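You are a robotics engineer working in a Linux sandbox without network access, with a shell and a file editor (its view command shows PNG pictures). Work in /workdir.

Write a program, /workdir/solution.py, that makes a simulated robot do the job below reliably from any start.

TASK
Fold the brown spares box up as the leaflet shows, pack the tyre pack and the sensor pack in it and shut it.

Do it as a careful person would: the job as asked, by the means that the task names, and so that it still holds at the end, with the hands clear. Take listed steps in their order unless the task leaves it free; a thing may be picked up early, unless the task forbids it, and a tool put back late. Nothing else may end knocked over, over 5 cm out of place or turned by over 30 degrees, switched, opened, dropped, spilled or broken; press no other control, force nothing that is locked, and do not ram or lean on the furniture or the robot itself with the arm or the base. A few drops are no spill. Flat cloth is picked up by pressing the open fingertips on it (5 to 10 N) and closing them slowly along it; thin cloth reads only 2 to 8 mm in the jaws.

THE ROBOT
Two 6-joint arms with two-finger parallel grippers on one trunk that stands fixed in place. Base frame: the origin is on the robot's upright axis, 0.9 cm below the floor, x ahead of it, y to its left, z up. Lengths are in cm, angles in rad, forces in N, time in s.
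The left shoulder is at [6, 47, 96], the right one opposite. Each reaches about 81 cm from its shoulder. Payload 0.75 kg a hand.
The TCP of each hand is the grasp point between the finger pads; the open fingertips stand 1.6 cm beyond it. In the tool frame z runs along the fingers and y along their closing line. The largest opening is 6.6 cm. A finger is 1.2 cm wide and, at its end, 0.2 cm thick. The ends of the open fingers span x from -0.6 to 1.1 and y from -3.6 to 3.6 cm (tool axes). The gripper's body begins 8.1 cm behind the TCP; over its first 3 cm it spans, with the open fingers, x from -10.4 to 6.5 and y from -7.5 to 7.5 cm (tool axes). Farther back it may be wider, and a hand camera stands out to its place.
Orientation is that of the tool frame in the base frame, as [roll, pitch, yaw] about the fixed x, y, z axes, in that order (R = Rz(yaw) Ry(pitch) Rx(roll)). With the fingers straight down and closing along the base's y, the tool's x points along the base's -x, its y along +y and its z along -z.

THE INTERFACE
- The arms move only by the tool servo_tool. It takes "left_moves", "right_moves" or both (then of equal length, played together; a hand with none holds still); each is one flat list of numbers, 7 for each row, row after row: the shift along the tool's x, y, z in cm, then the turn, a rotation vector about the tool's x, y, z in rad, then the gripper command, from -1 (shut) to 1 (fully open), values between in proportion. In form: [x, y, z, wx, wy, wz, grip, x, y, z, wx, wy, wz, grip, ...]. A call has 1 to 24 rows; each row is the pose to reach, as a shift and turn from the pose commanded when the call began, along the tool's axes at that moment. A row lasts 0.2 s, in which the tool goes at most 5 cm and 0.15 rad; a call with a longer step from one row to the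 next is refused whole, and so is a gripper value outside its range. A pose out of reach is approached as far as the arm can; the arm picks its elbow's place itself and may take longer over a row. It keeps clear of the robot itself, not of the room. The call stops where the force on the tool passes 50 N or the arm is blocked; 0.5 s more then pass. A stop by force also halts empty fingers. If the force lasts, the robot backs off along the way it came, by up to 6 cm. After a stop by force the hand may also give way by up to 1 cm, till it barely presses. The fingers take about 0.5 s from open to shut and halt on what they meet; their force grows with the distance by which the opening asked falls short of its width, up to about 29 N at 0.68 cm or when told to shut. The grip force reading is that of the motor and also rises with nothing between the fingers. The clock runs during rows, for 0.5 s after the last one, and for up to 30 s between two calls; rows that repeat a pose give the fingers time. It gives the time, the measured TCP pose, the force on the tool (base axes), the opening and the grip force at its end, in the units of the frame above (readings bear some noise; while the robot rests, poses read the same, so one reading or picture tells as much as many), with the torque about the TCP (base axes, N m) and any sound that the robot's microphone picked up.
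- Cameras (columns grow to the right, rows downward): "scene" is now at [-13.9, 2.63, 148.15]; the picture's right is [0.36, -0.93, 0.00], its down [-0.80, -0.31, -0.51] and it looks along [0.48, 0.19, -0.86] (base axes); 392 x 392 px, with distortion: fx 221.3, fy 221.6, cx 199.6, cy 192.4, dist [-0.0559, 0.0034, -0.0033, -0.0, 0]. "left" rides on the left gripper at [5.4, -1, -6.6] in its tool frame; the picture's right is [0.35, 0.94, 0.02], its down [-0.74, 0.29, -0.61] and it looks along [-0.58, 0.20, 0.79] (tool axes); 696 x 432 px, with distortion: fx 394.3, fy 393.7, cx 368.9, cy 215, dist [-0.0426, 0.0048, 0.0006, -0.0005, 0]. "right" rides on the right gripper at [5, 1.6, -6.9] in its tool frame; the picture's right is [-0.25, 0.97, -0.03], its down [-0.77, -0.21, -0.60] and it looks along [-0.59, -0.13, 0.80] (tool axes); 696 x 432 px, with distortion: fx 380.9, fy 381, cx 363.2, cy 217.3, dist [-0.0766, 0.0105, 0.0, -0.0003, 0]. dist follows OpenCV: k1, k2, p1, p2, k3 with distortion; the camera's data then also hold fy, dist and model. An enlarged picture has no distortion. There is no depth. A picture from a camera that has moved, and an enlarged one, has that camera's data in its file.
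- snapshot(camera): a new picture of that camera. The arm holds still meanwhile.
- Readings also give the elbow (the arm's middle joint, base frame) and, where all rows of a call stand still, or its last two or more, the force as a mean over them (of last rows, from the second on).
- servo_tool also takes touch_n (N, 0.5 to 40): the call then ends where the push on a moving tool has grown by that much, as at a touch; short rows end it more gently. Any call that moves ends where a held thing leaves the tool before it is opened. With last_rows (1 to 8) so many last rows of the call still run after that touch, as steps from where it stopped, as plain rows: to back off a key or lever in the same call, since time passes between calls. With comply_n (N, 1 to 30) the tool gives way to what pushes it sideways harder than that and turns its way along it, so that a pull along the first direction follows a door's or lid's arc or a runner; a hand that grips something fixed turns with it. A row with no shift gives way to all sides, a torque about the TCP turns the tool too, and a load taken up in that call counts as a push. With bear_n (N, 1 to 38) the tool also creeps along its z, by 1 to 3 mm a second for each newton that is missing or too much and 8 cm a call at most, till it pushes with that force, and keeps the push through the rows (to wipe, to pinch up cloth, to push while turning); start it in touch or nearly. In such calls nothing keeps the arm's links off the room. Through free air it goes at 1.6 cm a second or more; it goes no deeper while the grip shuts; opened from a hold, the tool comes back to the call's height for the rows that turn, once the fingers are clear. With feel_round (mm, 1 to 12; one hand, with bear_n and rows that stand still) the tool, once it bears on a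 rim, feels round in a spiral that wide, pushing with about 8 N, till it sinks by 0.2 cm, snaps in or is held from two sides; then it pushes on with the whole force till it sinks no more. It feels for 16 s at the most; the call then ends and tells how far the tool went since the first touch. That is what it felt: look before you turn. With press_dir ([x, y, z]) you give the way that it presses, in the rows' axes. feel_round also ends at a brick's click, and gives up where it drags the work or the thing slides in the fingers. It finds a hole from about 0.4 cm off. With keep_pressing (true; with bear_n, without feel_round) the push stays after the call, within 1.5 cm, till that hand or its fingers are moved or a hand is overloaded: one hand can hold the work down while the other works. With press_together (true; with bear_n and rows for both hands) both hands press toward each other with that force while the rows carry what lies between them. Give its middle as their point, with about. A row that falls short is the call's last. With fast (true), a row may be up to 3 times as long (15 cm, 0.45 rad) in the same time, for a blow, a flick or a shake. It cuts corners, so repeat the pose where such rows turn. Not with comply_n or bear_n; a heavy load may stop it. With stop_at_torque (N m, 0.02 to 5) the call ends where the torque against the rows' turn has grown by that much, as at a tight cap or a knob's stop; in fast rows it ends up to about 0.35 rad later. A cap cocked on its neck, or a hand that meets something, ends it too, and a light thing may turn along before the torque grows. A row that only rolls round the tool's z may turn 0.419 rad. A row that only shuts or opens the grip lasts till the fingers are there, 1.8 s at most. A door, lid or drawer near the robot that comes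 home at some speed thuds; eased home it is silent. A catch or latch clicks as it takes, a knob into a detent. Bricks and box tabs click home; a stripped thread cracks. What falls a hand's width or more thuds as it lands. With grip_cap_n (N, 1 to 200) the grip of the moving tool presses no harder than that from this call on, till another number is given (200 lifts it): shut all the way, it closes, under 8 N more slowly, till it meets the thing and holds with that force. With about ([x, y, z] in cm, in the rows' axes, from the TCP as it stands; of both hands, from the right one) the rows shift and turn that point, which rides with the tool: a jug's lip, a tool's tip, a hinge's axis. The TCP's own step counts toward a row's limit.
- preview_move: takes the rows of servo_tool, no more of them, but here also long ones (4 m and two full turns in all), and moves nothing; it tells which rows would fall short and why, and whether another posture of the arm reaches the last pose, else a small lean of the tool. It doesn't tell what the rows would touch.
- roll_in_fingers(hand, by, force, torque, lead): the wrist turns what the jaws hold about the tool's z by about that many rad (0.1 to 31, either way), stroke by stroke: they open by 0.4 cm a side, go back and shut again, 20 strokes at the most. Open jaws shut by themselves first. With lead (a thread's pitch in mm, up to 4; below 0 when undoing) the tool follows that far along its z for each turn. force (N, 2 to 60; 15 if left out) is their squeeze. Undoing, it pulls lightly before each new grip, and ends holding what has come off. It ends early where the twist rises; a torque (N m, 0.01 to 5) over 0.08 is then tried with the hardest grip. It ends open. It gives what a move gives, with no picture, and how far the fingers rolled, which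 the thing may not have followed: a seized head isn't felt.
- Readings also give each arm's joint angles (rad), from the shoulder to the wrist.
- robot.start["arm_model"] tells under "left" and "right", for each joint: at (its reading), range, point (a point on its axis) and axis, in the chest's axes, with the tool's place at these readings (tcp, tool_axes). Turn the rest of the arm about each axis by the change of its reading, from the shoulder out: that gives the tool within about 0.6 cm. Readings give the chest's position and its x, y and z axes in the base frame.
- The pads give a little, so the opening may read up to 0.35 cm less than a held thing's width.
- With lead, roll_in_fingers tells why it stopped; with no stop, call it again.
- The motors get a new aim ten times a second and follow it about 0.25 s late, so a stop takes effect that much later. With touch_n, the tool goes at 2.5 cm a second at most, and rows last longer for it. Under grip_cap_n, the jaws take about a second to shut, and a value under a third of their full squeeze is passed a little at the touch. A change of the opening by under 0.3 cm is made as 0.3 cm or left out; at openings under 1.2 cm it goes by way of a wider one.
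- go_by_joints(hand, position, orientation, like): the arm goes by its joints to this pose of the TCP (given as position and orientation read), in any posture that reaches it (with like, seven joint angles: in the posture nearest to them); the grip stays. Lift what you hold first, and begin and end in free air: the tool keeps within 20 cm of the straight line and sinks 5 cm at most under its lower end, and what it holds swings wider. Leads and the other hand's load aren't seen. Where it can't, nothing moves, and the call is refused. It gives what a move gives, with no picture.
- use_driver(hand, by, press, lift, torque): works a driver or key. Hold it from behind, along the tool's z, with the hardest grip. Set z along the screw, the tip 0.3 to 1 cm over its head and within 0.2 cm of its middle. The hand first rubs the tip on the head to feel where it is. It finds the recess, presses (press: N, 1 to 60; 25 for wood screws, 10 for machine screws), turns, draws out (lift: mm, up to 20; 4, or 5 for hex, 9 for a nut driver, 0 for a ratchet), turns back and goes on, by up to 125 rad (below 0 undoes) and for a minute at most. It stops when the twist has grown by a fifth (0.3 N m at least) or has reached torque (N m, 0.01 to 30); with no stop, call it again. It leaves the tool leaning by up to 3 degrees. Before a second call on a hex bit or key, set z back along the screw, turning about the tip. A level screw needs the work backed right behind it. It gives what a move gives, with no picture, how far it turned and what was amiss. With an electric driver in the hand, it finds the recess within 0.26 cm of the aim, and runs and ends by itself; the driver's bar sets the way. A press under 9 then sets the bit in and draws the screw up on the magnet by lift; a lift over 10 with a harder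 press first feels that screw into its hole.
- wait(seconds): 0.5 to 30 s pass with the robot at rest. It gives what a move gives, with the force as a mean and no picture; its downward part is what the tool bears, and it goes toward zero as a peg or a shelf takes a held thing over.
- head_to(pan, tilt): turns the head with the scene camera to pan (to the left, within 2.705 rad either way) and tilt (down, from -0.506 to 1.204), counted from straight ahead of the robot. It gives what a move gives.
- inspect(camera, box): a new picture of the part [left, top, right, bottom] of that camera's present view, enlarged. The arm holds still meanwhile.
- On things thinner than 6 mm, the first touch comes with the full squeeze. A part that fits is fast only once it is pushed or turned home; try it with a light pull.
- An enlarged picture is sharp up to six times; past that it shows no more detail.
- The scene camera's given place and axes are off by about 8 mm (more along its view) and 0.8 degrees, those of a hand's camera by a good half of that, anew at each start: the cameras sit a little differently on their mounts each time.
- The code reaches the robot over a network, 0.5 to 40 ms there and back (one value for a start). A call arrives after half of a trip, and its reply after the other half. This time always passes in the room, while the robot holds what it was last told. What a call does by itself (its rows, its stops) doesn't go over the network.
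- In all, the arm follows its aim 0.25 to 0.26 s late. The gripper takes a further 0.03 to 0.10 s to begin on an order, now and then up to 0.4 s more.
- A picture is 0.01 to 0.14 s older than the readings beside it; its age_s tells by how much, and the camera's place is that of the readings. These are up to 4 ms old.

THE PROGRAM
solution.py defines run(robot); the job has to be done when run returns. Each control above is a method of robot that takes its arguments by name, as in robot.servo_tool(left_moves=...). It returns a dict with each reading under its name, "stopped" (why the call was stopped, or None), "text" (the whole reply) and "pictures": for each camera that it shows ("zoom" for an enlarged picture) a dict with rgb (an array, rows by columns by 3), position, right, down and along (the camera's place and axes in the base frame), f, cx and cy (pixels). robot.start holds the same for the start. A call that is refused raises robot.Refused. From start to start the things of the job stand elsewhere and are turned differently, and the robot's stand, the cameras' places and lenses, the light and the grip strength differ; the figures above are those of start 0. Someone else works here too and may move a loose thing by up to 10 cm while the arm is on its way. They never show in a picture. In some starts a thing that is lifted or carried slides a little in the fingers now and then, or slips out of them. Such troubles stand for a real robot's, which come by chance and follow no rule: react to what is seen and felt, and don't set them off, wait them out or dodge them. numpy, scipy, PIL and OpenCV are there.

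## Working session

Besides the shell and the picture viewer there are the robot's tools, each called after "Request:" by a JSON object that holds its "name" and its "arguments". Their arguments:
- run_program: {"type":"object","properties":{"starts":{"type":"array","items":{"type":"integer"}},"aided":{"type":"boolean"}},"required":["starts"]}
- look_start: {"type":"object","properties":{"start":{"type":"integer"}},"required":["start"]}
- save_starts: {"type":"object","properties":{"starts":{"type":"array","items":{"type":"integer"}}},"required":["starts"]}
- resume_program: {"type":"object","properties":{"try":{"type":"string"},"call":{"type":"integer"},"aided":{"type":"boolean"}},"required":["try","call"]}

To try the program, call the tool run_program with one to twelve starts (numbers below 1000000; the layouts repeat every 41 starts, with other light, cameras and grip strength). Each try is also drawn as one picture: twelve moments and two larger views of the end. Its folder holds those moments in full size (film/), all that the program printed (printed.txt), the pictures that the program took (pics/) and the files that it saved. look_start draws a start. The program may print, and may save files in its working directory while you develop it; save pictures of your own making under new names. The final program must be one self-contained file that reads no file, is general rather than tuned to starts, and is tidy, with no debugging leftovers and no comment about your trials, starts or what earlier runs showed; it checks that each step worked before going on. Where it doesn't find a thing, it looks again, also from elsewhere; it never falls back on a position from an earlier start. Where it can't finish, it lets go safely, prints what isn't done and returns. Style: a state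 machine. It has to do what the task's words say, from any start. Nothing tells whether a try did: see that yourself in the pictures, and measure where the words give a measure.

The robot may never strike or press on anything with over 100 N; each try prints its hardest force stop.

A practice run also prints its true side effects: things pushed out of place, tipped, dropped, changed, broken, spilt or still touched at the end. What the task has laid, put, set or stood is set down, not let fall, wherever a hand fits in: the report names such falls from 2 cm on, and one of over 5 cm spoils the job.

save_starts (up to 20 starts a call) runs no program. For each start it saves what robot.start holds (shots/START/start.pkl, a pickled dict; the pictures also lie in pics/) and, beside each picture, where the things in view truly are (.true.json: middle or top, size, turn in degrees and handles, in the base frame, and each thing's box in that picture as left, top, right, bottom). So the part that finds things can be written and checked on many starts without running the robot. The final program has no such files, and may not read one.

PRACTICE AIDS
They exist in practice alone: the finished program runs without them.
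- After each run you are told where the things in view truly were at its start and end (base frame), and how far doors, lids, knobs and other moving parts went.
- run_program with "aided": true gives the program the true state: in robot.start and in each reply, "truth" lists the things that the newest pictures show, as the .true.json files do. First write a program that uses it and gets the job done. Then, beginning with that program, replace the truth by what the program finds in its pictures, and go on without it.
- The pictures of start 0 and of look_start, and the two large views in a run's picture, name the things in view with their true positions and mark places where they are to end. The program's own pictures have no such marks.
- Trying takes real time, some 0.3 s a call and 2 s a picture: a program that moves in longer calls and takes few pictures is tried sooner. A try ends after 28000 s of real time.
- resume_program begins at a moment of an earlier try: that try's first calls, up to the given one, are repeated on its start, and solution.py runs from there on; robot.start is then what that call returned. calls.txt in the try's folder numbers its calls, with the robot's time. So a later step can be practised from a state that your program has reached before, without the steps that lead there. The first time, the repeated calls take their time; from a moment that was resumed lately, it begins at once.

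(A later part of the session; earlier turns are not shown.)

```bash
cd /workdir && cat src/j_job* src/i_plan*
```

```text
# ---------------------------------------------------------------- the job

@dataclass
class Creasing:
    """How far and how long a kind of crease is overfolded, to rest between `least` and `aim`."""
    least: float
    aim: float
    top: float
    dwell: float

    def learn(self, rest):
        wanted = self.top + np.clip((self.aim - rest) / 0.7, -12, 16)
        self.top = min(wanted, 168)
        self.dwell = min(self.dwell + 2 * (wanted - self.top), 30)


SIDES = [f'{side} side' for side in ACROSS]
FRONT_EARS = [f'{side} front ear' for side in ACROSS]
BACK_EARS = [f'{side} back ear' for side in ACROSS]
WINGS = [f'{side} wing' for side in ACROSS]
NEED_RAISED_LID = ['far side lift', 'near side lift', 'front wall lift', 'back wall lift']
MOST_TRIES = {'survey': 3, 'calibrate': 6, 'look': 90, 'decide': 120, 'clear': 12, 'shift': 14, 'pack': 8,
              'recover': 14}
MOST_TRIES_PER_FOLD = 6
HEAD_TILT = 0.98


class Job:
    """The state machine. Each state is a method that does its part and returns the next state."""

    def __init__(self, robot):
        self.rig = Rig(robot)
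        self.pan = self.box = self.planner = self.calibrated_at = None
        self.goal = self.work_area = self.later_area = self.fold_name = self.pack_name = None
        self.packs, self.unsure, self.tries = {}, [], Counter()
        self.locked = False
        self.creasing = {'side': Creasing(82, 87, 150, 12), 'front ear': Creasing(76, 85, 146, 6),
                         'back ear': Creasing(87, 92, 153, 10), 'wing': Creasing(87, 93, 156, 8),
                         'flap': Creasing(44, 55, 116, 0.5)}

    def run(self):
        state = self.survey
        while state:
            try:
                self.count_try(state.__name__)
                state = state()
            except Trouble as trouble:
                print(f'{state.__name__}: {trouble}')
                state = self.recover
            except GiveUp as reason:
                state = self.give_up(reason)

    def count_try(self, state):
        name = self.fold_name if state == 'fold' else state
        self.tries[name] += 1
        if self.tries[name] > MOST_TRIES.get(name, MOST_TRIES_PER_FOLD):
            raise GiveUp(f'"{name}" was tried too often')

    # -- what is known

    def is_rolled(self):
        angles = self.box.angles
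        return angles['front wall'] > 78 and angles['wall top'] + angles['inner wall'] > 155

    def is_folded(self, name):
        angles, panel = self.box.angles, name.removesuffix(' lift')
        if self.is_rolled() and panel in (*SIDES, *FRONT_EARS, 'front wall', 'front', 'roll'):
            return True
        if panel in SIDES and any(angles[ear] > 30 for ear in carried_by(panel)[1:]):
            return True
        if name == 'back wall lift' and angles['flap'] > 30:
            return True
        if panel != name:
            return angles[panel] > 12
        if name in BACK_EARS and not self.is_folded('lock'):
            return angles[name] > 60
        if self.creasing_of(name):
            return angles[name] >= self.creasing_of(name).least - 2 * max(self.tries[name] - 2, 0)
        return {'lid': True,
                'front': angles['front wall'] > 13 and angles['wall top'] + angles['inner wall'] > 45,
                'roll': False,
                'lock': self.locked and self.is_rolled(),
                'back wall': angles['back wall'] > 42 - 4 * self.tries[name],
                'shut': angles['back wall'] > 80 and angles['back wall'] + angles['lid'] > 176}[name]

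    def creasing_of(self, name):
        return self.creasing.get(name.removeprefix('near ').removeprefix('far '))

    def folds_left(self):
        folds = [name for name in FOLDS if not self.is_folded(name)]
        lid_is_low = self.box.angles['back wall'] + self.box.angles['lid'] < 14
        return ['lid', *folds] if lid_is_low and folds[0] in NEED_RAISED_LID else folds

    def is_packed(self, name):
        return (name in self.packs and
                abs(self.box.place.local(self.packs[name].corners())[:, :2]).max() < HALF_BASE - 1)

    def packs_outside(self):
        return {name: pack for name, pack in self.packs.items()
                if abs(self.box.place.local(pack.place.p)[:2]).max() > HALF_BASE}

    def is_free(self, pack):
        """Whether the open fingers have room on both sides of a pack."""
        fingers, card = pack.place(np.outer((-0.5, 0.5), FULL_OPENING * EY)), self.box.rims()[0]
        raised = card[card[:, 2] > self.rig.room.height + CARD]
        return ((norm((raised[:, None] - fingers)[..., :2]) > 2.5).all()
                and all(depth_inside(hull_of(other.corners()), fingers).max() < -1.2
                        for other in self.packs.values() if other is not pack))

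    # -- states

    def survey(self):
        """Finds the blank, the table and the leaflet, to a few cm."""
        rig, height = self.rig, PLATFORM_TOP - 9
        rig.park()
        self.pan = (0.1, 0.3, -0.05)[self.tries['survey'] - 1]
        rig.call('head_to', pan=self.pan, tilt=HEAD_TILT)
        blank = search_box(rig.look_around(), Box(Frame.level(42, 12, height, 0)), reach=32, swing=50)
        self.tie_scene_to(fit_box(rig.overview, blank)[0])
        return self.calibrate

    def calibrate(self):
        """Ties the arms and all three cameras to the blank, which also tells the table's height."""
        blank = calibrate_arms(self.rig, self.box)
        self.check_box_unmoved()
        self.tie_scene_to(blank)
        self.planner, self.calibrated_at = Planner(self.rig.room), blank.place
        return self.look

    def look(self):
        """With the hands out of the way, measures the box and the packs."""
        self.rig.park()
        self.see_box()
        if self.box.angles['back wall'] + self.box.angles['lid'] < 100:
            self.see_packs()
        return self.decide

    def decide(self):
        folds = self.folds_left()
        if 'shut' not in folds:
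            print('The box is folded, packed and shut.')
            return None
        self.fold_name, outside = folds[0], self.packs_outside()
        self.pack_name = next((name for name in PACK_SIZES if not self.is_packed(name)), None)
        if self.fold_name == 'shut' and self.pack_name:
            self.work_area = self.later_area = hull_of(self.box.rims()[0])
            return self.pack
        self.goal = self.planner.place_for(folds, self.box)
        self.work_area = self.planner.area_for(folds[:1], way_between(self.box.place, self.goal, 5))
        self.later_area = self.planner.area_for(folds[:-1] or folds, [self.goal])
        in_the_way = [name for name, pack in outside.items()
                      if depth_inside(self.work_area, pack.corners()).max() > -1]
        if in_the_way:
            self.pack_name = min(in_the_way, key=lambda name: outside[name].place.p[1])
            return self.clear
        if self.goal is not self.box.place:
            return self.shift
        if not any(self.box.angles.values()) and self.box.place.distance(self.calibrated_at) > 12:
            return self.calibrate
        return self.fold

    def clear(self):
        """Brings a pack to where it is out of the way and easy to take; pushes it, if it can't be taken."""
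        pack = self.packs[self.pack_name]
        others = [other for other in self.packs_outside().values() if other is not pack]
        carried, pushed = self.planner.spots_for(pack, others, self.work_area, self.later_area,
                                                 hull_of(self.box.rims()[0]))
        seats = [Frame.level(*spot, bearing(spot - shoulder('right'))) for spot in carried]
        self.play_best(*(carrying_scripts(pack, seat, OVER_CARD) for seat in seats if self.is_free(pack)),
                       *(pack_slide_scripts(pack, spot) for spot in pushed))
        return self.look

    def shift(self):
        """Slides the box to where both arms can work on it."""
        if self.is_rolled():
            self.play_best(tray_slide_scripts(self.box, self.goal))
        else:
            self.play_best(*(blank_slide_scripts(self.box, place)
                             for place in way_between(self.goal, self.box.place, 4)[:-1]))
        return self.look

    def fold(self):
        name, creasing = self.fold_name, self.creasing_of(self.fold_name)
        manner = dict(top=creasing.top, dwell=creasing.dwell) if creasing else {}
        if name == 'roll':
            self.rig.clicks = 0
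        self.unsure = list(FOLDS[name].leaves)
        self.play_best(placed(script, self.box.place)
                       for script in FOLDS[name].scripts(self.box.angles, **manner))
        self.locked = self.rig.clicks >= TABS or self.tries['lock'] >= 3
        self.box = self.box.folded(FOLDS[name].leaves)
        self.look()
        if creasing and self.box.angles[name] > 0.6 * creasing.aim:
            creasing.learn(self.box.angles[name])
        return self.decide

    def pack(self):
        if self.pack_name not in self.packs:
            raise GiveUp(f'the {self.pack_name} is nowhere to be seen')
        pack, seat = self.packs[self.pack_name], self.box.place @ PACK_SEATS[self.pack_name]
        script = self.is_free(pack) and best_script(carrying_scripts(pack, seat, OVER_WALLS), self.rig.room)
        if not script:
            return self.clear
        self.rig.play(script, self)
        self.packs[self.pack_name] = replace(pack, place=seat)
        return self.look

    def recover(self):
        self.let_go()
        return self.look if self.planner else self.survey

    def give_up(self, reason):
        self.let_go()
        left = self.folds_left() + [name for name in PACK_SIZES if not self.is_packed(name)] \
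            if self.planner else ['everything']
        print(f'Stopped, because {reason}. Not done: {", ".join(left)}.')

    # -- parts of the states

    def play_best(self, *choices):
        for scripts in choices:
            script = best_script(scripts, self.rig.room)
            if script:
                return self.rig.play(script, self)
        raise Trouble('the hands have no room for the next step')

    def let_go(self):
        for hand in SIDE:
            if self.planner and not self.rig.is_parked(hand):
                with suppress(Trouble):
                    self.rig.back_off(hand)
        with suppress(Trouble):
            self.rig.park()

    def tie_scene_to(self, blank):
        """Corrects the scene camera so that it shows the flat blank at this place."""
        rig = self.rig
        picture = rig.look_at(blank.rims()[0], 5)
        given = picture.camera
        locate_camera(picture, blank)
        rig.scene_error @= given.inverse() @ picture.camera
        rig.card_colours['scene'] = card_colour(picture, blank)
        self.box, rig.room = blank, find_room(rig.look_around(), blank)

    def see_box(self):
        rig = self.rig
        doubtful = {carried for name in self.unsure for carried in carried_by(name)}
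        sure = [name for name in PANELS if name not in doubtful]
        box, agreement = self.box, 0
        with suppress(Trouble):
            box, agreement = fit_box(rig.look_at(self.box.rims()[0], 3), self.box, sure)
        if agreement < 0.7:
            box = search_box(rig.look_around(), self.box, 40, 50, sure)
            picture = rig.look_at(box.rims()[0], 4)
            box, agreement = fit_box(picture, search_box(picture, box, 4, 4, sure), sure)
        if agreement < 0.4:
            raise Trouble('the box does not look as expected')
        self.box = box
        if self.unsure:
            self.see_angles()
        self.unsure = []

    def see_angles(self):
        pass

    def see_packs(self):
        """Looks for each pack where it was, then all over the table, then with the head turned."""
        rig = self.rig
        for name in PACK_SIZES:
            last = self.packs.pop(name, None)
            pack = last and self.pack_near(name, last.place.p) or self.pack_in_view(name)
            if pack is None:
                for aside in (-0.6, 0.6, 0):
                    rig.call('head_to', pan=self.pan + aside, tilt=HEAD_TILT)
                    rig.look_around()
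                    pack = pack or self.pack_in_view(name, 60 * aside)
            if pack:
                self.packs[name] = pack

    def pack_in_view(self, name, middle=-18):
        room, tried = self.rig.room, []
        picture = self.rig.look_at(vec(44, middle, room.height)[None], 30)
        for strength in COLOUR_STRENGTHS:
            for patch in pack_patches(picture, name, self.rig.card_colours['scene'], strength):
                spot = picture.on_level(patch, room.height + 1).mean(0)
                if depth_inside(room.table, spot) > -10 and all(norm(spot - other) > 3 for other in tried):
                    tried.append(spot)
                    pack = self.pack_near(name, spot)
                    if pack:
                        return pack

    def pack_near(self, name, spot, centred=False):
        picture, room = self.rig.look_at(spot[None], 11), self.rig.room
        fits = [fit_pack(picture, patch, name, room.height) for strength in COLOUR_STRENGTHS
                for patch in pack_patches(picture, name, self.rig.card_colours['scene'], strength)[:1]]
        misfit, pack = min(fits, key=lambda fit: fit[0], default=(np.inf, None))
        if misfit < 3 and room.off_leaflet(pack.place.p) > 0:
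            return pack if centred or norm(pack.place.p - spot) < 4 else self.pack_near(name, pack.place.p, True)

    # -- checks within scripts

    def check_box_unmoved(self):
        picture = self.rig.look_at(self.box.rims()[0], 3)
        self.rig.cover_arms(picture)
        box, agreement = fit_box(picture, self.box)
        if agreement < 0.45 or box.place.distance(self.box.place) > 1.1:
            raise Trouble('the box has moved')

    def check_pack_unmoved(self):
        hand = next(hand for hand in SIDE if not self.rig.is_parked(hand))
        picture, pack = self.rig.look_from(hand)[0], self.packs[self.pack_name]
        patches = pack_patches(picture, self.pack_name, self.rig.card_colours[hand], COLOUR_STRENGTHS[1])
        spots = [picture.on_level(patch, pack.place.p[2] + PACK_HEIGHT) for patch in patches]
        if not spots or np.percentile(depth_inside(hull_of(pack.corners()), np.concatenate(spots)), 20) < -2:
            raise Trouble(f'the {self.pack_name} has moved')

    def check_pack_held(self):
        if abs(self.rig.tips('right').opening - self.packs[self.pack_name].size[1]) > 1:
            raise Trouble(f'the {self.pack_name} is not in the fingers')

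    def check_wall_held(self):
        if not 0.4 < self.rig.tips('right').opening < 1.5:
            raise Trouble('the front wall is not in the fingers')


def run(robot):
    Job(robot).run()
# ---------------------------------------------------------------- where to work

COMFORT = 2.5
SHIFT_COST = 6.0
IMPOSSIBLE = 100.0
PACK_ROOM = 12.0


@dataclass(frozen=True)
class Fold:
    """A stage of the folding: its scripts, best first, and the crease angles that it leaves."""
    scripts: object
    leaves: dict


def folds_in_order():
    folds = {'lid': Fold(lid_scripts, {'lid': 33})}
    for side in ('far', 'near'):
        folds[f'{side} side lift'] = Fold(partial(side_lift_scripts, side),
                                          {f'{side} side': 30, f'{side} wing': 14, 'lid': 27})
    for side in ('far', 'near'):
        folds[f'{side} side'] = Fold(partial(side_scripts, side), {f'{side} side': 87})
    for end, side in itertools.product(('back', 'front'), ACROSS):
        folds[f'{side} {end} ear'] = Fold(partial(ear_scripts, side, end), {f'{side} {end} ear': 88})
    folds['front wall lift'] = Fold(front_lift_scripts, {'front wall': 20, 'lid': 27})
    folds['front'] = Fold(front_scripts, {'front wall': 20, 'wall top': 62})
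    folds['roll'] = Fold(roll_scripts, {'front wall': 90, 'wall top': 81, 'inner wall': 99})
    folds['lock'] = Fold(lock_scripts, {'wall top': 81, 'inner wall': 99})
    for side in ACROSS:
        folds[f'{side} wing'] = Fold(partial(wing_scripts, side), {f'{side} wing': 94, 'lid': 8})
    folds['back wall lift'] = Fold(back_lift_scripts, {'back wall': 28, 'lid': 28})
    folds['flap'] = Fold(flap_scripts, {'back wall': 17, 'lid': 29, 'flap': 54})
    folds['back wall'] = Fold(back_wall_scripts, {'back wall': 47, 'lid': 35})
    folds['shut'] = Fold(shut_scripts, {'back wall': 90, 'lid': 90, 'flap': 88})
    return folds


FOLDS = folds_in_order()


def script_margin(script, room, places):
    """How many cm a script has to spare with its frame at each of the places."""
    origins, turns = stacked(places)
    margin = np.full(len(places), np.inf)
    for hand in SIDE:
        keys = {tuple(np.round(np.r_[key.p / (0.7, 2, 2), 6 * key.R[:, 2]])): key
                for key in keys_of(script, hand)}
        if keys:
            tips, R = stacked(keys.values())
            margin = np.minimum(margin, room.hand_margin(
                hand, origins[:, None] + tips @ np.swapaxes(turns, 1, 2), turns[:, None] @ R))
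    return margin


def unease(margin):
    return np.clip(COMFORT - margin, 0, 20) ** 2 + IMPOSSIBLE * (margin < 0)


def script_costs(scripts, room, places):
    return np.array([unease(script_margin(script, room, places)) + 0.25 * rank
                     for rank, script in enumerate(scripts)])


def best_script(scripts, room, place=BASE):
    """The script that suits the place best, in the base frame, or None if none can be done."""
    scripts = list(scripts)
    costs = script_costs(scripts, room, [place])[:, 0]
    return placed(scripts[costs.argmin()], place) if costs.min() < IMPOSSIBLE else None


def table_used(box, script):
    """Points in the box frame where the card or the hands come low enough to meet a pack."""
    hands = [key.p + np.r_[HAND_HULL, np.outer((0.5, -0.5), key.opening * EY)] @ key.R.T
             for hand in SIDE for key in keys_of(script, hand)]
    points = np.concatenate([box.rims()[0], *hands])
    return points[points[:, 2] < PACK_HEIGHT + 1]


class Planner:
    """Chooses places for the box where the arms reach and the leaflet and the platform are clear."""

    def __init__(self, room):
        self.room = room
        self.places = [Frame.level(x, y, room.height, yaw) for x, y, yaw in itertools.product(
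            np.arange(30, 47, 1.25), np.arange(-16, 13, 2), np.arange(-24, 25, 6))]
        self.shapes, self.areas, self.scripts, box = {}, {}, {}, Box(BASE)
        for name, fold in FOLDS.items():
            self.shapes[name], self.scripts[name] = box.rims()[0][::8], list(fold.scripts(box.angles))
            self.areas[name] = hull_of(table_used(box, self.scripts[name][0]))
            box = box.folded(fold.leaves)
        self.costs = {name: self.cost(name, self.places) for name in FOLDS}

    def cost(self, name, places):
        origins, turns = stacked(places)

        def placed(points):
            return origins[:, None] + points @ np.swapaxes(turns, 1, 2)

        resting = placed(np.array(list(itertools.product((-8, 8), (-14, 28), (0,)))))
        fits = np.minimum(self.room.off_leaflet(placed(self.shapes[name])).min(1) - 1,
                          depth_inside(self.room.table, resting).min(1) + 3)
        front = placed(self.shapes[name][:, 1].min() * EY)[:, 0]
        crowding = 0.1 * np.maximum(PACK_ROOM - depth_inside(self.room.table, front), 0)
        return script_costs(self.scripts[name], self.room, places).min(0) + unease(fits) + crowding

    def place_for(self, names, box):
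        """Where the box should lie for the first of these folds, with few shifts for all of them."""
        origins, turns = stacked(self.places + [box.place])
        total = np.zeros(len(origins))
        for name in reversed(names):
            total = (np.r_[self.costs[name], self.cost(name, [box.place])]
                     + np.minimum(total, total.min() + SHIFT_COST))
        total[:-1] += SHIFT_COST + 0.03 * vec(*map(box.place.distance, self.places))
        for index in np.argsort(total):
            if index == len(self.places) or self.can_slide(box, self.places[index]):
                return (self.places + [box.place])[index]

    def can_slide(self, box, goal):
        shape = box.place.local(box.rims()[0][::4])
        gaps = [self.room.off_leaflet(place(shape)).min() for place in way_between(box.place, goal, 8)]
        return min(gaps) >= min(gaps[0], 2) - 0.1

    def area_for(self, names, places):
        """The outline on the table that these folds need free, with the box at all of these places."""
        outline = np.pad(np.concatenate([self.areas[name] for name in names]), ((0, 0), (0, 1)))
        return hull_of(np.concatenate([place(outline) for place in places]))

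    def spots_for(self, pack, others, area, later_area, box_area):
        """The best spots to carry a pack to and to push it to: out of the areas, and in easy reach."""
        room, start = self.room, pack.place.p
        spots = level_grid((28.5, 66), (-56, 8), room.height, 1.5).reshape(-1, 3)
        spots = spots[norm(spots - start) > 2]
        lengths = norm(spots - start)
        behind = -6 * (spots - start) / lengths[:, None]
        ways = start + np.linspace(0.1, 1, 10)[:, None, None] * (spots - start)

        def short_of(needed, distance):
            return np.maximum(needed - distance, 0)

        def reach(hand, points):
            return norm((points - shoulder(hand))[..., :2])

        cost = (0.1 * lengths
                + 3 * short_of(2.5 + pack.size[0] / 2, -depth_inside(area, spots))
                + 0.6 * short_of(3 + pack.size[0] / 2, -depth_inside(later_area, spots))
                + 5 * short_of(5, depth_inside(room.table, spots))
                + 5 * short_of(min(8, room.off_leaflet(start)), room.off_leaflet(ways).min(0))
                + 0.5 * short_of(4, -depth_inside(box_area, ways).max(0))
                + 0.3 * short_of(reach('right', spots), 48) + 2 * short_of(reach('right', spots), 63))
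        stretch = np.min([np.maximum(reach(hand, start + behind), reach(hand, spots + behind))
                          for hand in SIDE], 0)
        pushing = (10 * short_of(stretch, 70) + 10 * short_of(4, room.off_leaflet(start + behind))
                   + 5 * short_of(5, lengths) + 5 * short_of(7, depth_inside(room.table, spots)))
        for other in others:
            cost += (2 * short_of(10, norm(spots - other.place.p))
                     + 0.7 * short_of(8, norm(ways - other.place.p).min(0)))
            pushing += 5 * short_of(3, -depth_inside(hull_of(other.corners()), start + behind))
        return spots[np.argsort(cost)[:15:3]], spots[np.argsort(cost + pushing)[:120:4]]
```

```bash
cd /workdir && cat src/f_rig.py && cat dev/z_dev.py dev/x2.py dev/x3.py dev/x4.py dev/rs dev/mk dev/o
```

```text
# ---------------------------------------------------------------- moving and looking

FULL_OPENING = 6.6
FULL_GRIP = 200
ROWS_PER_CALL = 24


@dataclass(frozen=True)
class Fly:
    """A hand goes through free air to a key pose."""
    hand: str
    key: Key

    @property
    def paths(self):
        return {self.hand: [self.key]}


@dataclass(frozen=True)
class Move:
    """Hands follow key poses together, in rows of at most `stride` cm and `swing` degrees."""
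    paths: dict
    stride: float = 1.5
    swing: float = 5.2
    still_rows: int = 1
    dwell: float = 0.0
    grip: float = FULL_GRIP
    carrying: bool = False
    unless_clicked: bool = False


@dataclass(frozen=True)
class Check:
    """The job makes sure of something, by its method of this name, before the script goes on."""
    name: str
    paths: dict = field(default_factory=dict)


def move(hand, *keys, **manner):
    return Move({hand: keys}, **manner)


def keys_of(script, hand):
    return [key for step in script for key in step.paths.get(hand, ())]


def placed(script, frame):
    """A script whose key poses are given in a frame, taken to that frame's parent."""
    return [Fly(step.hand, step.key.placed(frame)) if isinstance(step, Fly) else
            replace(step, paths={hand: [key.placed(frame) for key in path]
                                 for hand, path in step.paths.items()}) for step in script]


def parked(hand):
    return Key(vec(31, 50 * SIDE[hand], 98), attitude(0, 0))


class Rig:
    """The robot, with its arms and its cameras corrected as far as they are calibrated."""

    def __init__(self, robot):
        self.robot = robot
        self.arms = {hand: Arm(hand) for hand in SIDE}
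        self.room = self.overview = self.readings = None
        self.scene_error = BASE
        self.card_colours = {}
        self.clicks = 0
        self.note(robot.start)

    def note(self, reply):
        if 'left_position' in reply:
            self.readings = reply
            for hand, arm in self.arms.items():
                arm.read_joints = np.delete(reply[f'{hand}_joint angles'], 2)
        self.clicks += sum(line.count('click') for line in re.findall('heard:.*', reply['text']))

    def call(self, control, **arguments):
        try:
            reply = getattr(self.robot, control)(**arguments)
        except self.robot.Refused as refusal:
            raise Trouble(f'{control} was refused: {refusal}') from None
        self.note(reply)
        return reply

    def tips(self, hand):
        """Where the fingertips are now."""
        tool = self.arms[hand].tool()
        return Key(tool(FINGERTIP), tool.R, max(self.readings[f'{hand}_width'], 0))

    def flight_margin(self, hand, stations):
        """By how much a way in joint angles keeps clear, or at least as clear as its ends."""
        way = np.concatenate([np.linspace(a, b, 9) for a, b in zip(stations, stations[1:])])
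        hull = np.array([links(hand, joints)[0](FINGERTIP + np.r_[HAND_HULL, [[0, 0, 0]]])
                         for joints in way + self.arms[hand].zero_errors])
        margins = (self.room.off_leaflet(hull).min(1) - 4,
                   hull[..., 2].min(1) - self.room.height - 10)
        return min(margin.min() - min(0, margin[0], margin[-1]) + 0.5 for margin in margins)

    def route(self, hand, goal):
        start = self.arms[hand].read_joints
        if self.room is None or self.flight_margin(hand, [start, goal]) > 0:
            return []
        bends = itertools.product((0, 0.15, -0.15), (0, -0.15, -0.3, -0.5), (0, 0.25, 0.5))
        for bend in sorted(bends, key=norm):
            station = np.clip((start + goal) / 2 + (*bend, 0, 0, 0), JOINT_LOW, JOINT_HIGH)
            if self.flight_margin(hand, [start, station, goal]) > 0:
                return [station]
        raise Trouble(f'the {hand} hand has no clear way')

    def hop(self, hand, joints, tool=None, splits=2):
        """Goes straight in joint angles; a way that is refused as a whole is tried in halves."""
        tool = tool or links(hand, joints)[0]
        try:
            reply = self.call('go_by_joints', hand=hand, position=tool.p.tolist(),
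                              orientation=Rotation.from_matrix(tool.R).as_euler('xyz').tolist(),
                              like=np.insert(joints, 2, 0).tolist())
        except Trouble:
            if not splits:
                raise
            self.hop(hand, (self.arms[hand].read_joints + joints) / 2, None, splits - 1)
            return self.hop(hand, joints, tool, splits - 1)
        if reply['stopped']:
            raise Trouble(reply['stopped'])

    def fly(self, hand, key, keys_to_come=()):
        arm = self.arms[hand]
        arm.choose_wrist([key, *keys_to_come])
        goal, arm.key = arm.joints_for(key), None
        for station in self.route(hand, goal):
            self.hop(hand, station)
        arm.aimed_joints = arm.read_joints
        tool = arm.command_for(key)
        self.hop(hand, goal, tool)
        arm.commanded, arm.key = tool, key.opened(self.tips(hand).opening)

    def take_over(self, hand):
        """Goes on from where the hand is, after a stop has dropped its last command."""
        arm = self.arms[hand]
        arm.commanded = links(hand, arm.read_joints)[0]
        if arm.key is None:
            arm.key, arm.aimed_joints = self.tips(hand), arm.read_joints

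    def rows_for(self, step):
        """For each row, each moving hand's tool pose to ask for and its opening."""
        rows = []
        for index in range(max(map(len, step.paths.values()))):
            legs = {hand: (self.arms[hand].key, path[min(index, len(path) - 1)])
                    for hand, path in step.paths.items()}
            count = max(1, *(int(np.ceil(max(
                norm(b.p - a.p) / step.stride, np.degrees(norm(rotvec(a.R.T @ b.R))) / step.swing,
                norm(b.push - a.push) / 6) - 1e-6)) for a, b in legs.values()))
            for part in np.arange(1, count + 1) / count:
                rows.append({})
                for hand, (a, b) in legs.items():
                    key, arm = a.toward(b, part), self.arms[hand]
                    push_change = (b.push - a.push) / count * (norm(b.p - a.p) < 0.01)
                    rows[-1][hand], arm.key = (arm.command_for(key, push_change), key.opening), b
        return rows + rows[-1:] * step.still_rows

    def eased(self, rows):
        """The rows, with more put in wherever one lies too far from the one before."""
        last, result = {hand: self.arms[hand].commanded for hand in rows[0]}, []
        for row in rows:
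            changes = {hand: last[hand].change_to(tool) for hand, (tool, _) in row.items()}
            count = 1 + int(max(max(norm(c[:3]) / 4.5, norm(c[3:]) / 8.4) for c in changes.values()))
            result += [{hand: (last[hand].nudged(changes[hand] * part / count), row[hand][1])
                        for hand in row} for part in range(1, count + 1)]
            last = {hand: tool for hand, (tool, _) in row.items()}
        return result

    def resumed(self, rows):
        """The rows to go on with after a stop, which has also eased a hand that only holds."""
        busy = {hand: (arm.commanded, arm.key.opening) for hand, arm in self.arms.items()
                if hand in rows[0] or not self.is_parked(hand)}
        for hand in busy:
            self.take_over(hand)
        return self.eased([{**busy, **row} for row in rows])

    def follow(self, step):
        rows = self.eased(self.rows_for(step))
        while rows:
            batch, moves = rows[:ROWS_PER_CALL], {}
            for hand in batch[0]:
                arm, numbers = self.arms[hand], []
                for tool, opening in (row[hand] for row in batch):
                    change = arm.commanded.change_to(tool)
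                    numbers += [*change[:3], *np.radians(change[3:]),
                                np.clip(2 * opening / FULL_OPENING - 1, -1, 1)]
                moves[f'{hand}_moves'], arm.commanded = list(map(float, numbers)), batch[-1][hand][0]
            stopped = self.call('servo_tool', grip_cap_n=step.grip, **moves)['stopped']
            if stopped and (step.carrying or 'held thing' not in stopped):
                raise Trouble(stopped)
            if stopped:
                at_row = re.search(r'row (\d+)', stopped)
                rows = self.resumed(rows[(int(at_row[1]) if at_row else len(batch)) - 1:])
            else:
                rows = rows[ROWS_PER_CALL:]
        if step.dwell:
            self.call('wait', seconds=float(np.clip(step.dwell, 0.5, 30)))

    def play(self, script, checker=None):
        for step in script:
            if isinstance(step, Check):
                getattr(checker, step.name)()
            elif isinstance(step, Fly):
                self.fly(step.hand, step.key, keys_of(script, step.hand))
            elif not (step.unless_clicked and self.clicks >= TABS):
                self.follow(step)

    def is_parked(self, hand):
        return norm(self.tips(hand).p - parked(hand).p) < 4

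    def back_off(self, hand):
        """Eases the hand's push and its grip, and draws it out the way that its fingers point."""
        self.arms[hand].key = None
        self.take_over(hand)
        now = self.arms[hand].key
        gripping = now.opening > 0.15 and self.readings[f'{hand}_grasp_force'] > 2
        loose = now.opened(min(now.opening + 1.5 * gripping, FULL_OPENING))
        for back, up in ((14, 0), (8, 4), (0, 10), (3, 3)):
            out = replace(loose, p=loose.p - back * loose.R[:, 2] + up * EZ)
            if self.room.hand_margin(hand, *stacked([out])) > 0:
                return self.follow(move(hand, loose, loose, loose, out))

    def cover_arms(self, picture):
        for hand, arm in self.arms.items():
            tool, points, _ = links(hand, arm.read_joints + arm.zero_errors)
            scale = picture.focal[0] / norm(tool.p - picture.camera.p)
            picture.cover(tool(FINGERTIP + np.r_[HAND_HULL, [[0, 3.6, 0], [0, -3.6, 0]]]), int(1.5 * scale))
            picture.cover(points[2:4], int(6 * scale))

    def park(self):
        for hand in SIDE:
            if not self.is_parked(hand):
                self.fly(hand, parked(hand))

    def look_around(self):
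        self.overview = Picture(self.call('snapshot', camera='scene')['pictures']['scene'])
        self.overview.camera @= self.scene_error
        return self.overview

    def look_at(self, points, border):
        """An enlarged scene picture of the points, with a border in cm."""
        pixels = self.overview.project(np.concatenate(
            [points + border * way for way in (EX, -EX, EY, -EY)]))
        size = self.overview.rgb.shape[0]
        half = min(np.ptp(pixels, axis=0).max(), size) / 2
        middle = np.clip((pixels.min(0) + pixels.max(0)) / 2, half, size - half)
        part = [int(edge) for edge in (*(middle - half), *(middle + half))]
        picture = Picture(self.call('inspect', camera='scene', box=part)['pictures']['zoom'])
        picture.camera @= self.scene_error
        return picture

    def look_from(self, hand):
        """A picture from a hand's camera with the fingers covered, and the camera's given mount."""
        picture = Picture(self.call('snapshot', camera=hand)['pictures'][hand])
        arm, half = self.arms[hand], self.tips(hand).opening / 2
        mount = links(hand, arm.read_joints)[0].inverse() @ picture.camera
        picture.camera = (arm.tool() @ mount).nudged(arm.camera_error)
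        tip, middle, root = (list(itertools.product(width, (half, outside), [depth]))
                             for width, outside, depth in (((-0.6, 1.1), half + 0.3, 1.6),
                                                           ((-1.6, 2.0), half + 2.4, -3.4),
                                                           ((-2.0, 2.4), 0.6 * half + 4, -5)))
        for side, corners in itertools.product((1, -1), (tip + middle, middle + root)):
            picture.cover(arm.tool()(corners * vec(1, side, 1)), 18)
        return picture, mount



# ======== development wrapper ========
import builtins, pickle, time, traceback
np.set_printoptions(precision=2, suppress=True, linewidth=170)
_OUT = open('out.txt', 'w')
def print(*a): builtins.print('#%d' % DEV.n, re.sub(r' \(the readings are.*', '', ' '.join(map(str, a))), file=_OUT, flush=True)
class Halt(BaseException): pass
class DEV: states = {}; resume = None; until = None; film = (); halt = False; n = 0; t = 0; T = {}; log = []; seen = []; rig = None; job = None; note = ('',)
class Spy:
    def __init__(s, robot):
        s._r = robot; s.start = robot.start; s.Refused = robot.Refused; s._keep('start', robot.start)
    def _keep(s, name, r):
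        DEV.t = r.get('t', DEV.t)
        for t in r.get('truth', []): DEV.T[t['name']] = t
        DEV.seen = [t['name'] for t in r.get('truth', [])]
        x = [l for l in r['text'].split('\n') if l and not l.startswith(('t:', 'left_', 'right_', 'chest', 'head', 'truth', 'left joints', 'right joints'))]
        x = [l for l in x if 'held thing' not in l and not l.startswith(('stops so far', 'stopped in'))]
        if x and not r['pictures']: print('  MSG', str(x)[:200])
        if r['pictures'] and name != 'start':
            pics = {}
            for c, p in r['pictures'].items():
                pics[c] = dict(p); pics[c]['rgb'] = cv2.imencode('.png', np.asarray(p['rgb'], np.uint8))[1]
            rig = DEV.rig; job = DEV.job
            DEV.log.append(dict(n=DEV.n, pics=pics, T=dict(DEV.T), seen=DEV.seen, note=DEV.note,
                readings={k: v for k, v in rig.readings.items() if k not in ('pictures', 'truth', 'arm_model')},
                se2=(rig.scene_error.p, rig.scene_error.R), cc=dict(rig.card_colours), cal={h: (a.zero_errors, a.camera_error) for h, a in rig.arms.items()},
                box=job and job.box and (job.box.place.p, job.box.place.yaw, dict(job.box.angles))))
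    def __getattr__(s, name):
        def f(**k):
            DEV.n += 1
            try: r = getattr(s._r, name)(**k)
            except s.Refused:
                if 'like' in k: print('refused', k['hand'], DEV.rig.arms[k['hand']].read_joints, np.delete(k['like'], 2))
                raise
            s._keep(name, r); return r
        return f
_init = Rig.__init__
def _i(s, robot): DEV.rig = s; _init(s, robot)
Rig.__init__ = _i
def true_place():
    t = DEV.T['brown spares box']; c = vec(*t['centre'][:2]); a = []
    for n, (u, v) in (('lid flap', (0, 30.2)), ('left lid wing', (-8.2, 22.08)), ('right lid wing', (8.2, 22.08)), ('lid', (0, 13.95))):
        x = DEV.T.get('brown spares box ' + n)
        if x and x['name'] in DEV.seen and abs(x['pivot'][2] - t['centre'][2]) < .3: a.append((bearing(vec(*x['pivot'][:2]) - c) - bearing((u, v)), v * v))
    yaw = np.average([x[0] for x in a], weights=[x[1] for x in a]) if a else t['yaw']
    return Frame.level(*c, (t['centre'][2] + sum(t['foot_top_z'])) / 3 - .15, float(np.clip(yaw, t['yaw'] - .5, t['yaw'] + .5)))
SHORT = {'near side': 'nS', 'far side': 'fS', 'near back ear': 'nB', 'far back ear': 'fB', 'near front ear': 'nF', 'far front ear': 'fF', 'front wall': 'FW', 'wall top': 'WT', 'inner wall': 'IW', 'near wing': 'nW', 'far wing': 'fW', 'flap': 'FL', 'back wall': 'BW', 'lid': 'LID'}
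def tname(n): return 'brown spares box ' + n.replace('near', 'left').replace('far', 'right').replace('wing', 'lid wing').replace('flap', 'lid flap')
def true_angles(): return {n: DEV.T[tname(n)]['now'] for n in SHORT if tname(n) in DEV.T}
_run = globals().get('run')
def run(robot):
    t0 = time.time()
    try: (globals().get('main') or _run)(Spy(robot))
    except Halt: pass
    except Exception: print(traceback.format_exc(limit=-4)[-900:])
    print('sim %.0f real %.0f cpu %.0f' % (DEV.t, time.time() - t0, time.process_time()))
    pickle.dump(DEV.log, open('log.pkl', 'wb')); pickle.dump(DEV.states, open('states.pkl', 'wb'))

def _wrap(cls, name, before=None, after=None):
    f = getattr(cls, name)
    def g(s, *a, **k):
        if before: before(s)
        r = f(s, *a, **k)
        if after: after(s, r)
        return r
    g.__name__ = name; setattr(cls, name, g)
DEV.last = {}; DEV.off = None; DEV.place = None
def _cal(s, r):
    if s.planner and DEV.T:
        DEV.off = s.box.place @ true_place().inverse(); print('cal', true_place().change_to(s.box.place)[[0, 1, 2, 5]])
    if s.planner: print('leaflet', s.rig.room.leaflet.p[:2].round(), round(s.rig.room.leaflet.yaw))
def _dec(s, r):
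    T = true_angles() if DEV.T else {}; o = []
    for n, k in SHORT.items():
        a = s.box.angles[n]; t = T.get(n, a); l = DEV.last.get(n, (0, 0))
        if abs(a - l[0]) > 2.5 or abs(t - l[1]) > 2.5: DEV.last[n] = (a, t); o.append('%s=%.0f' % (k, a) + ('(%.0f)' % t if abs(a - t) > 1.5 else ''))
    p = s.box.place
    if DEV.place is None or p.distance(DEV.place) > .5: o.append('at %.1f %.1f %.0f' % (*p.p[:2], p.yaw))
    DEV.place = p
    if DEV.off:
        e = (DEV.off @ true_place()).change_to(p)[[0, 1, 5]]
        if abs(e[:2]).max() > .2 or abs(e[2]) > .8: o.append('ERR%s' % e)
    nm = r and r.__name__
    print(*o, '>', {'fold': s.fold_name, 'shift': s.goal and 'shift %.0f %.0f %.0f' % (*s.goal.p[:2], s.goal.yaw)}.get(nm) or '%s %s' % (nm, s.pack_name in s.packs and (s.pack_name[0] + str(s.packs[s.pack_name].place.p[:2].round()))))
_wrap(Job, '__init__', after=lambda s, r: setattr(DEV, 'job', s))
_wrap(Job, 'calibrate', after=_cal); _wrap(Job, 'decide', after=_dec)
for _n in ('survey', 'calibrate', 'see_box', 'see_angles', 'see_packs', 'check_box_unmoved', 'check_pack_unmoved'):
    _wrap(Job, _n, before=lambda s, n=_n: setattr(DEV, 'note', (n, s.fold_name, s.pack_name, list(s.unsure))))


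def _f(f): return f and (f.p, f.R)
def save_state(s):
    r = s.rig
    DEV.states[DEV.n] = pickle.dumps(dict(arms={h: (a.zero_errors, a.camera_error) for h, a in r.arms.items()}, se2=_f(r.scene_error), cc=r.card_colours, pan=s.pan,
        room=(r.room.height, r.room.table, _f(r.room.leaflet)), box=(_f(s.box.place), s.box.angles), clicks=r.clicks, locked=s.locked,
        packs={n: (_f(p.place), p.size) for n, p in s.packs.items()}, tries=dict(s.tries), off=_f(DEV.off), T=DEV.T,
        creasing={n: vars(c) for n, c in s.creasing.items()}))
def load_state(s):
    d = pickle.loads(DEV.resume); r = s.rig; DEV.resume = None
    for h, a in r.arms.items(): a.zero_errors, a.camera_error = d['arms'][h]
    s.pan = d.get('pan', .15); r.card_colours = d.get('cc', dict(scene=(.31, -.35), left=(.25, -.35), right=(.1, -.35))); r.room = Room(*d['room'][:2], Frame(*d['room'][2])); s.box = Box(Frame(*d['box'][0]), d['box'][1])
    r.clicks = d['clicks']; s.locked = d['locked']; s.packs = {n: Pack(Frame(*f), z) for n, (f, z) in d['packs'].items()}
    DEV.off = d['off'] and Frame(*d['off']); DEV.T = {**d['T'], **DEV.T}
    c = r.look_around().camera; r.scene_error = Frame(*d['se2']) if 'se2' in d else c.inverse() @ Frame(*d['se']) @ c; r.overview.camera @= r.scene_error
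    s.planner = Planner(r.room); s.calibrated_at = s.box.place
    return s.look
_survey = Job.survey
def survey(s): return load_state(s) if DEV.resume else _survey(s)
Job.survey = survey
def _until(s, r):
    if DEV.until and DEV.until(s): raise Halt
_wrap(Job, 'decide', before=save_state, after=_until)
def shot(s, tag='', box=None):
    DEV.note = ('film', tag); j = DEV.job
    s.look_at(j.box.place(np.array(DEV.view or [[-12, -17, 0], [12, 14, 7]], float)), 0)
    T = true_angles(); o = []
    for n, k in SHORT.items():
        if n in T and abs(T[n] - DEV.shown.get(n, j.box.angles[n])) > 1.5: DEV.shown[n] = T[n]; o.append('%s=%.0f' % (k, T[n]))
    if DEV.off:
        e = j.box.place.change_to(DEV.off @ true_place())[[0, 1, 5]]
        if abs(e - DEV.shown.get('e', 0)).max() > .3: o.append('moved%s' % e.round(1)); DEV.shown['e'] = e
    for h, a in s.arms.items():
        if a.key and not s.is_parked(h) and h[0] in tag:
            o.append('%s d%s F%s' % (h[0], ((s.tips(h).p - a.key.p) @ j.box.place.R).round(1), (vec(*s.readings[h + '_force']) @ j.box.place.R).round().astype(int)))
    print('   ', *o)
DEV.view = None; DEV.shown = {}; DEV.rows = 24
_follow = Rig.follow
def follow(s, step):
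    global ROWS_PER_CALL
    on = DEV.job.planner and (DEV.state in DEV.film or DEV.state == 'fold' and DEV.job.fold_name in DEV.film)
    if not on: return _follow(s, step)
    ROWS_PER_CALL = DEV.rows; c = s.call
    def call(name, **k):
        r = c(name, **k)
        if name == 'servo_tool' and (DEV.only is None or DEV.only in step.paths) and min(DEV.job.box.place.local(s.tips(h).p)[2] for h in step.paths) < DEV.below: shot(s, ''.join(h[0] for h in step.paths))
        return r
    s.call = call
    try: _follow(s, step)
    finally: del s.call; ROWS_PER_CALL = 24
Rig.follow = follow; DEV.only = None; DEV.below = 8
_ct = Job.count_try
def count_try(s, state):
    DEV.state = state; DEV.shown = {}
    if state == 'recover' and DEV.halt: shot(s.rig, 'lr'); raise Halt
    _ct(s, state)
Job.count_try = count_try

def see_angles(s):
    DEV.note=('see_angles', s.fold_name, s.pack_name, list(s.unsure))
    lid=any(n in carried_by('back wall') for n in s.unsure)
    b=s.box; names=carried_by('back wall') if lid else [n for n in PANELS if n not in carried_by('back wall')]
    s.rig.look_at(b.rims(names)[0],3)
    for n in s.unsure:
        if tname(n) not in DEV.seen: DEV.note=('extra',); s.rig.look_at(b.frames[n](PANELS[n].outline),5)
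    s.box=b.folded(true_angles())
Job.see_angles=see_angles
def cpu(s):
    DEV.note=('check_pack_unmoved', s.fold_name, s.pack_name, (s.packs[s.pack_name].place.p,s.packs[s.pack_name].place.yaw,s.packs[s.pack_name].size))
    s.rig.look_from(next(hand for hand in SIDE if not s.rig.is_parked(hand))); s.rig.look_at(s.packs[s.pack_name].corners(), 12)
    if norm((DEV.T[s.pack_name]['centre']-s.packs[s.pack_name].place.p)[:2])>1.5: raise Trouble('pack moved')
Job.check_pack_unmoved=cpu

def _exp(s):
    print('at', s.box.place.p, s.box.place.yaw); DEV.state='exp'; DEV.exp(s); raise Halt
_exp.__name__='decide'; Job.decide=_exp
def P(s,*steps):
    s.rig.play(placed(steps,s.box.place),s)
def D(s,h):
    return ((s.rig.tips(h).p - s.rig.arms[h].key.p) @ s.box.place.R).round(2)
DEV.halt=True

Job.packs_outside=lambda s:{}
Planner.place_for=lambda s,n,b:b.place
#!/usr/bin/env python3
# rs run call 'python settings' [extra files]: a dev build that goes on from a saved state (run '-' for none)
import sys,glob,pickle,subprocess
run,call,code,*extra=sys.argv[1:]
subprocess.run(['/workdir/dev/mk','dev',*extra])
with open('/workdir/solution.py','a') as f:
    if run!='-':
        d=glob.glob(f'/workdir/runs/{run}*')[0]; g=glob.glob(f'/tmp/data/{run}*.st') or [d+'/states.pkl']; S=pickle.load(open(g[0],'rb'))
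        f.write(f'\nDEV.resume={S[int(call)]!r}\nDEV.n={call}\n'); print(d)
    f.write('\n'+code+'\n')
#!/bin/bash
# mk: final program; mk dev [extra files]: with the development wrapper
cd /workdir; cat src/[a-y]_*.py > solution.py
if [ "$1" = dev ]; then shift; cd dev; cat z_dev.py "$@" >> ../solution.py; fi
python3 -c "compile(open('/workdir/solution.py').read(),'s','exec')"
#!/bin/bash
# o [n] [lines]: print out.txt of the last n runs, and keep their logs in /tmp/data
mkdir -p /tmp/data
for r in $(ls -d /workdir/runs/* | tail -${1:-1}); do b=$(basename $r); echo "== $b"; [ -f $r/log.pkl ] && mv $r/log.pkl /tmp/data/$b.pkl; [ -f $r/states.pkl ] && mv $r/states.pkl /tmp/data/$b.st; cut -c1-220 $r/out.txt | head -${2:-70}; done
```

```bash
cd /workdir && cat src/a_head.py src/b_arm.py
```

```text
"""Folds a roll-end card box from its flat blank, packs two packs in it and shuts it.

Lengths are in cm and forces in N. Joint angles are in radians, all other angles in degrees.
The box frame has its origin on the table under the middle of the box's base: u runs from
the near side to the far side, v from the front wall to the lid, and z up.
"""
import itertools
import re
from collections import Counter
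from contextlib import suppress
from dataclasses import dataclass, field, replace
from functools import partial

import cv2
import numpy as np
from scipy.optimize import least_squares
from scipy.spatial.transform import Rotation


class Trouble(Exception):
    """A step did not go as planned; the job looks again and goes on from what it sees."""


class GiveUp(Exception):
    """The job cannot be finished."""


# ---------------------------------------------------------------- geometry

EX, EY, EZ = np.eye(3)


def vec(*values):
    return np.array(values, float)


def sind(angle):
    return np.sin(np.radians(angle))


def cosd(angle):
    return np.cos(np.radians(angle))


def norm(vectors):
    return np.linalg.norm(vectors, axis=-1)


def bearing(vector):
    return np.degrees(np.arctan2(vector[1], vector[0]))


def rotation(rotvec):
    return Rotation.from_rotvec(rotvec).as_matrix()


def rotvec(matrix):
    return Rotation.from_matrix(matrix).as_rotvec()


def about(axis, radians):
    """Rotation matrices about one unit axis, for an angle or an array of angles."""
    skew = np.cross(np.eye(3), axis)
    radians = np.asarray(radians, float)[..., None, None]
    return np.eye(3) + np.sin(radians) * skew + (1 - np.cos(radians)) * (skew @ skew)


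def turn(axis, degrees):
    return about(axis, np.radians(degrees))


@dataclass(frozen=True)
class Frame:
    """A rigid placement. Calling it takes points from the frame to the frame's parent."""
    p: np.ndarray
    R: np.ndarray

    @staticmethod
    def level(x, y, z, yaw):
        return Frame(vec(x, y, z), turn(EZ, yaw))

    @staticmethod
    def hinged(pivot, axis, angle):
        R = turn(axis, angle)
        return Frame(pivot - R @ pivot, R)

    @property
    def yaw(self):
        return bearing(self.R[:, 0])

    def __call__(self, points):
        return np.asarray(points, float) @ self.R.T + self.p

    def __matmul__(self, other):
        return Frame(self(other.p), self.R @ other.R)

    def local(self, points):
        return (np.asarray(points, float) - self.p) @ self.R

    def inverse(self):
        return Frame(-self.p @ self.R, self.R.T)

    def nudged(self, change):
        """Shifted by change[:3] and turned by change[3:], both in its own axes."""
        return self @ Frame(change[:3], rotation(np.radians(change[3:])))

    def change_to(self, other):
        return np.r_[self.local(other.p), np.degrees(rotvec(self.R.T @ other.R))]

    def distance(self, other, lever=20):
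        """How far a point at `lever` from the origin lies apart in the two frames, at most."""
        change = self.change_to(other)
        return norm(change[:3]) + lever * np.radians(norm(change[3:]))


BASE = Frame(np.zeros(3), np.eye(3))


# ---------------------------------------------------------------- the arms

SIDE = {'left': 1, 'right': -1}
OTHER = {'left': 'right', 'right': 'left'}
JOINT_LOW = vec(-3.054, -1.815, 0.035, -3.054, -1.832, -3.054)
JOINT_HIGH = vec(3.054, 1.221, 3.106, 3.054, 2.199, 3.054)
UPPER_ARM, FOREARM, HAND = vec(6, 0, 30), 30.0, 20.0
FINGERTIP = vec(0.15, 0, 1.6)

# How far each soft joint gives: per N m of weight, per N m of push, and to its own friction.
JOINT_SAG = np.radians([0, 0.172, 0.11, 1.5, 0.85, 0])
JOINT_GIVE = np.radians([0.85, 0.25, 0.27, 1.5, 0.85, 2.5])
JOINT_LAG = np.radians([0.29, 0.62, 0.45, 0.1, 0.1, 0.33])
JOINT_REVERSAL_TORQUE = vec(0.15, 0.5, 0.35, 0.05, 0.05, 0.05)

# Outer corners of the gripper's body and the wrist, in tool axes from the fingertips.
HAND_HULL = np.array([[6.5, 0, -8.3], [-10.4, 2.2, -9.7], [-10.4, -2.2, -9.7], [-11, 0, -14],
                      *itertools.product((-2, 2), (-7.5, 7.5), (-9.7,)),
                      *itertools.product((-3, 3), (-3.5, 3.5), (-21.6,))])


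def shoulder(hand):
    return vec(6, 47 * SIDE[hand], 96)


def links(hand, joints):
    """The tool's frame, and a point on and the direction of each joint's axis."""
    roll = -SIDE[hand] * EZ
    spans = (0 * EZ, UPPER_ARM, FOREARM * EZ, 0 * EZ, 0 * EZ, HAND * EZ)
    p, R, points, axes = shoulder(hand), np.eye(3), [], []
    for axis, angle, span in zip((roll, EY, EY, roll, EY, roll), joints, spans):
        points.append(p)
        axes.append(R @ axis)
        R = R @ about(axis, angle)
        p = p + R @ span
    return Frame(p, R), np.array(points), np.array(axes)


def solve_arm(hand, tips, R):
    """Joint angles for fingertip poses (arrays of them too), and the reach left to spare."""
    roll = -SIDE[hand]
    wrist = tips - R @ (FINGERTIP + HAND * EZ) - shoulder(hand)
    upper, crank = norm(UPPER_ARM), np.arctan2(UPPER_ARM[0], UPPER_ARM[2])
    bend = np.arccos(np.clip(
        (norm(wrist) ** 2 - upper ** 2 - FOREARM ** 2) / (2 * upper * FOREARM), -1, 1))
    swing = np.arctan2(wrist[..., 1], wrist[..., 0])
    lift = (np.arctan2(norm(wrist[..., :2]), wrist[..., 2]) - crank
            - np.arctan2(FOREARM * np.sin(bend), upper + FOREARM * np.cos(bend)))
    rest = about(EY, -(lift + bend + crank)) @ about(EZ, -swing) @ R
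    joints = np.stack([roll * swing, lift, bend + crank,
                       roll * np.arctan2(rest[..., 1, 2], rest[..., 0, 2]),
                       np.arccos(np.clip(rest[..., 2, 2], -1, 1)),
                       roll * np.arctan2(rest[..., 2, 1], -rest[..., 2, 0])], -1)
    return joints, upper + FOREARM - norm(wrist)


def with_wrist_flipped(joints):
    """The other posture for the same pose: the wrist bent the other way."""
    return (joints * (1, 1, 1, 1, -1, 1) + np.pi * vec(1, 1, 1, 2, 1, 2)) % (2 * np.pi) - np.pi


def posture_margins(hand, tips, R):
    """Roughly how many cm a run of poses stays from full stretch, limits and a straight wrist.

    The run goes along the last axis of the poses. The margins are for the plain wrist, then for
    the flipped one.
    """
    plain, spare = solve_arm(hand, tips, R)
    common = np.minimum.reduce([spare - 0.6, 25 * (2.7 - plain[..., 2]), 15 * (plain[..., 4] - 0.1)])
    margins = []
    for joints in (plain, with_wrist_flipped(plain)):
        to_limit = np.minimum(joints - JOINT_LOW, JOINT_HIGH - joints).min(-1)
        wraps = np.ptp(joints, axis=-2).max(-1) > 4.5
        margins.append(np.minimum(common, 25 * (to_limit - 0.08)).min(-1) - 20 * wraps)
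    return np.array(margins)


def weight_torques(tool, points, axes):
    top, elbow, wrist = points[0], points[2], points[3]
    masses = [(1, (top + elbow) / 2, 0.8), (2, elbow + 0.35 * (wrist - elbow), 0.35),
              (3, elbow + 0.8 * (wrist - elbow), 0.45), (4, wrist + tool.R @ vec(0, 0, 4), 0.2),
              (5, wrist + tool.R @ vec(-1.5, 0, 9), 0.6)]
    torques = np.zeros(6)
    for joint, centre, kg in masses:
        torques[:joint + 1] -= np.cross(axes, centre - points)[:joint + 1, 2] * kg * 0.0981
    return torques


def attitude(heading, tilt, bank=0):
    """Fingers down with their tips leading toward `heading` by `tilt`, and to its left by `bank`.

    The jaws close across the heading.
    """
    return turn(EZ, heading) @ turn(EX, bank) @ turn(EY, 180 - tilt)


def tip_drop(R):
    """How far the lowest corner of a leaning fingertip lies under its middle."""
    return 0.45 * abs(R[2, 0]) + 0.2 * abs(R[2, 1])


@dataclass(frozen=True)
class Key:
    """A key pose: the point between the fingertips, the tool's axes, its opening and its push."""
    p: np.ndarray
    R: np.ndarray
    opening: float = 0.0
    push: np.ndarray = field(default_factory=lambda: np.zeros(3))

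    def placed(self, frame):
        return Key(frame(self.p), frame.R @ self.R, self.opening, frame.R @ self.push)

    def pushing(self, *push):
        return replace(self, push=vec(*push))

    def opened(self, opening):
        return Key(self.p, self.R, opening)

    def raised_to(self, height):
        return Key(vec(*self.p[:2], height), self.R, self.opening)

    def toward(self, other, part):
        return Key(self.p + part * (other.p - self.p),
                   self.R @ rotation(part * rotvec(self.R.T @ other.R)),
                   self.opening + part * (other.opening - self.opening),
                   self.push + part * (other.push - self.push))


def stacked(keys):
    return np.array([key.p for key in keys]), np.array([key.R for key in keys])


class Arm:
    """One arm's calibration, and the commands that bring its true fingertips to a key pose."""

    def __init__(self, hand):
        self.hand = hand
        self.zero_errors = np.zeros(6)
        self.camera_error = np.zeros(6)
        self.read_joints = self.aimed_joints = self.commanded = self.key = None
        self.friction_side = np.zeros(6)
        self.flipped = False

    def tool(self):
        return links(self.hand, self.read_joints + self.zero_errors)[0]

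    def choose_wrist(self, keys):
        plain, flipped = posture_margins(self.hand, *stacked(keys))
        self.flipped = plain < min(flipped, 2.5)

    def joints_for(self, key):
        joints, spare = solve_arm(self.hand, key.p, key.R)
        joints = (with_wrist_flipped(joints) if self.flipped else joints) - self.zero_errors
        if spare <= 0 or (joints < JOINT_LOW).any() or (joints > JOINT_HIGH).any():
            raise Trouble(f'the {self.hand} hand cannot reach {key.p.round(1)}')
        return joints

    def command_for(self, key, push_change=np.zeros(3)):
        """The tool pose to ask for, so that weight, friction and push leave the tips at `key`."""
        joints = self.joints_for(key)
        tool, points, axes = links(self.hand, joints)
        levers = np.cross(axes, tool(FINGERTIP) - points) / 100
        drive = ((joints - self.aimed_joints) / np.radians(0.08)
                 + levers @ push_change / JOINT_REVERSAL_TORQUE)
        self.friction_side = np.clip(self.friction_side + drive, -1, 1)
        self.aimed_joints = joints
        return links(self.hand, joints - JOINT_SAG * weight_torques(tool, points, axes)
                     + JOINT_LAG * self.friction_side + JOINT_GIVE * (levers @ key.push))[0]
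```

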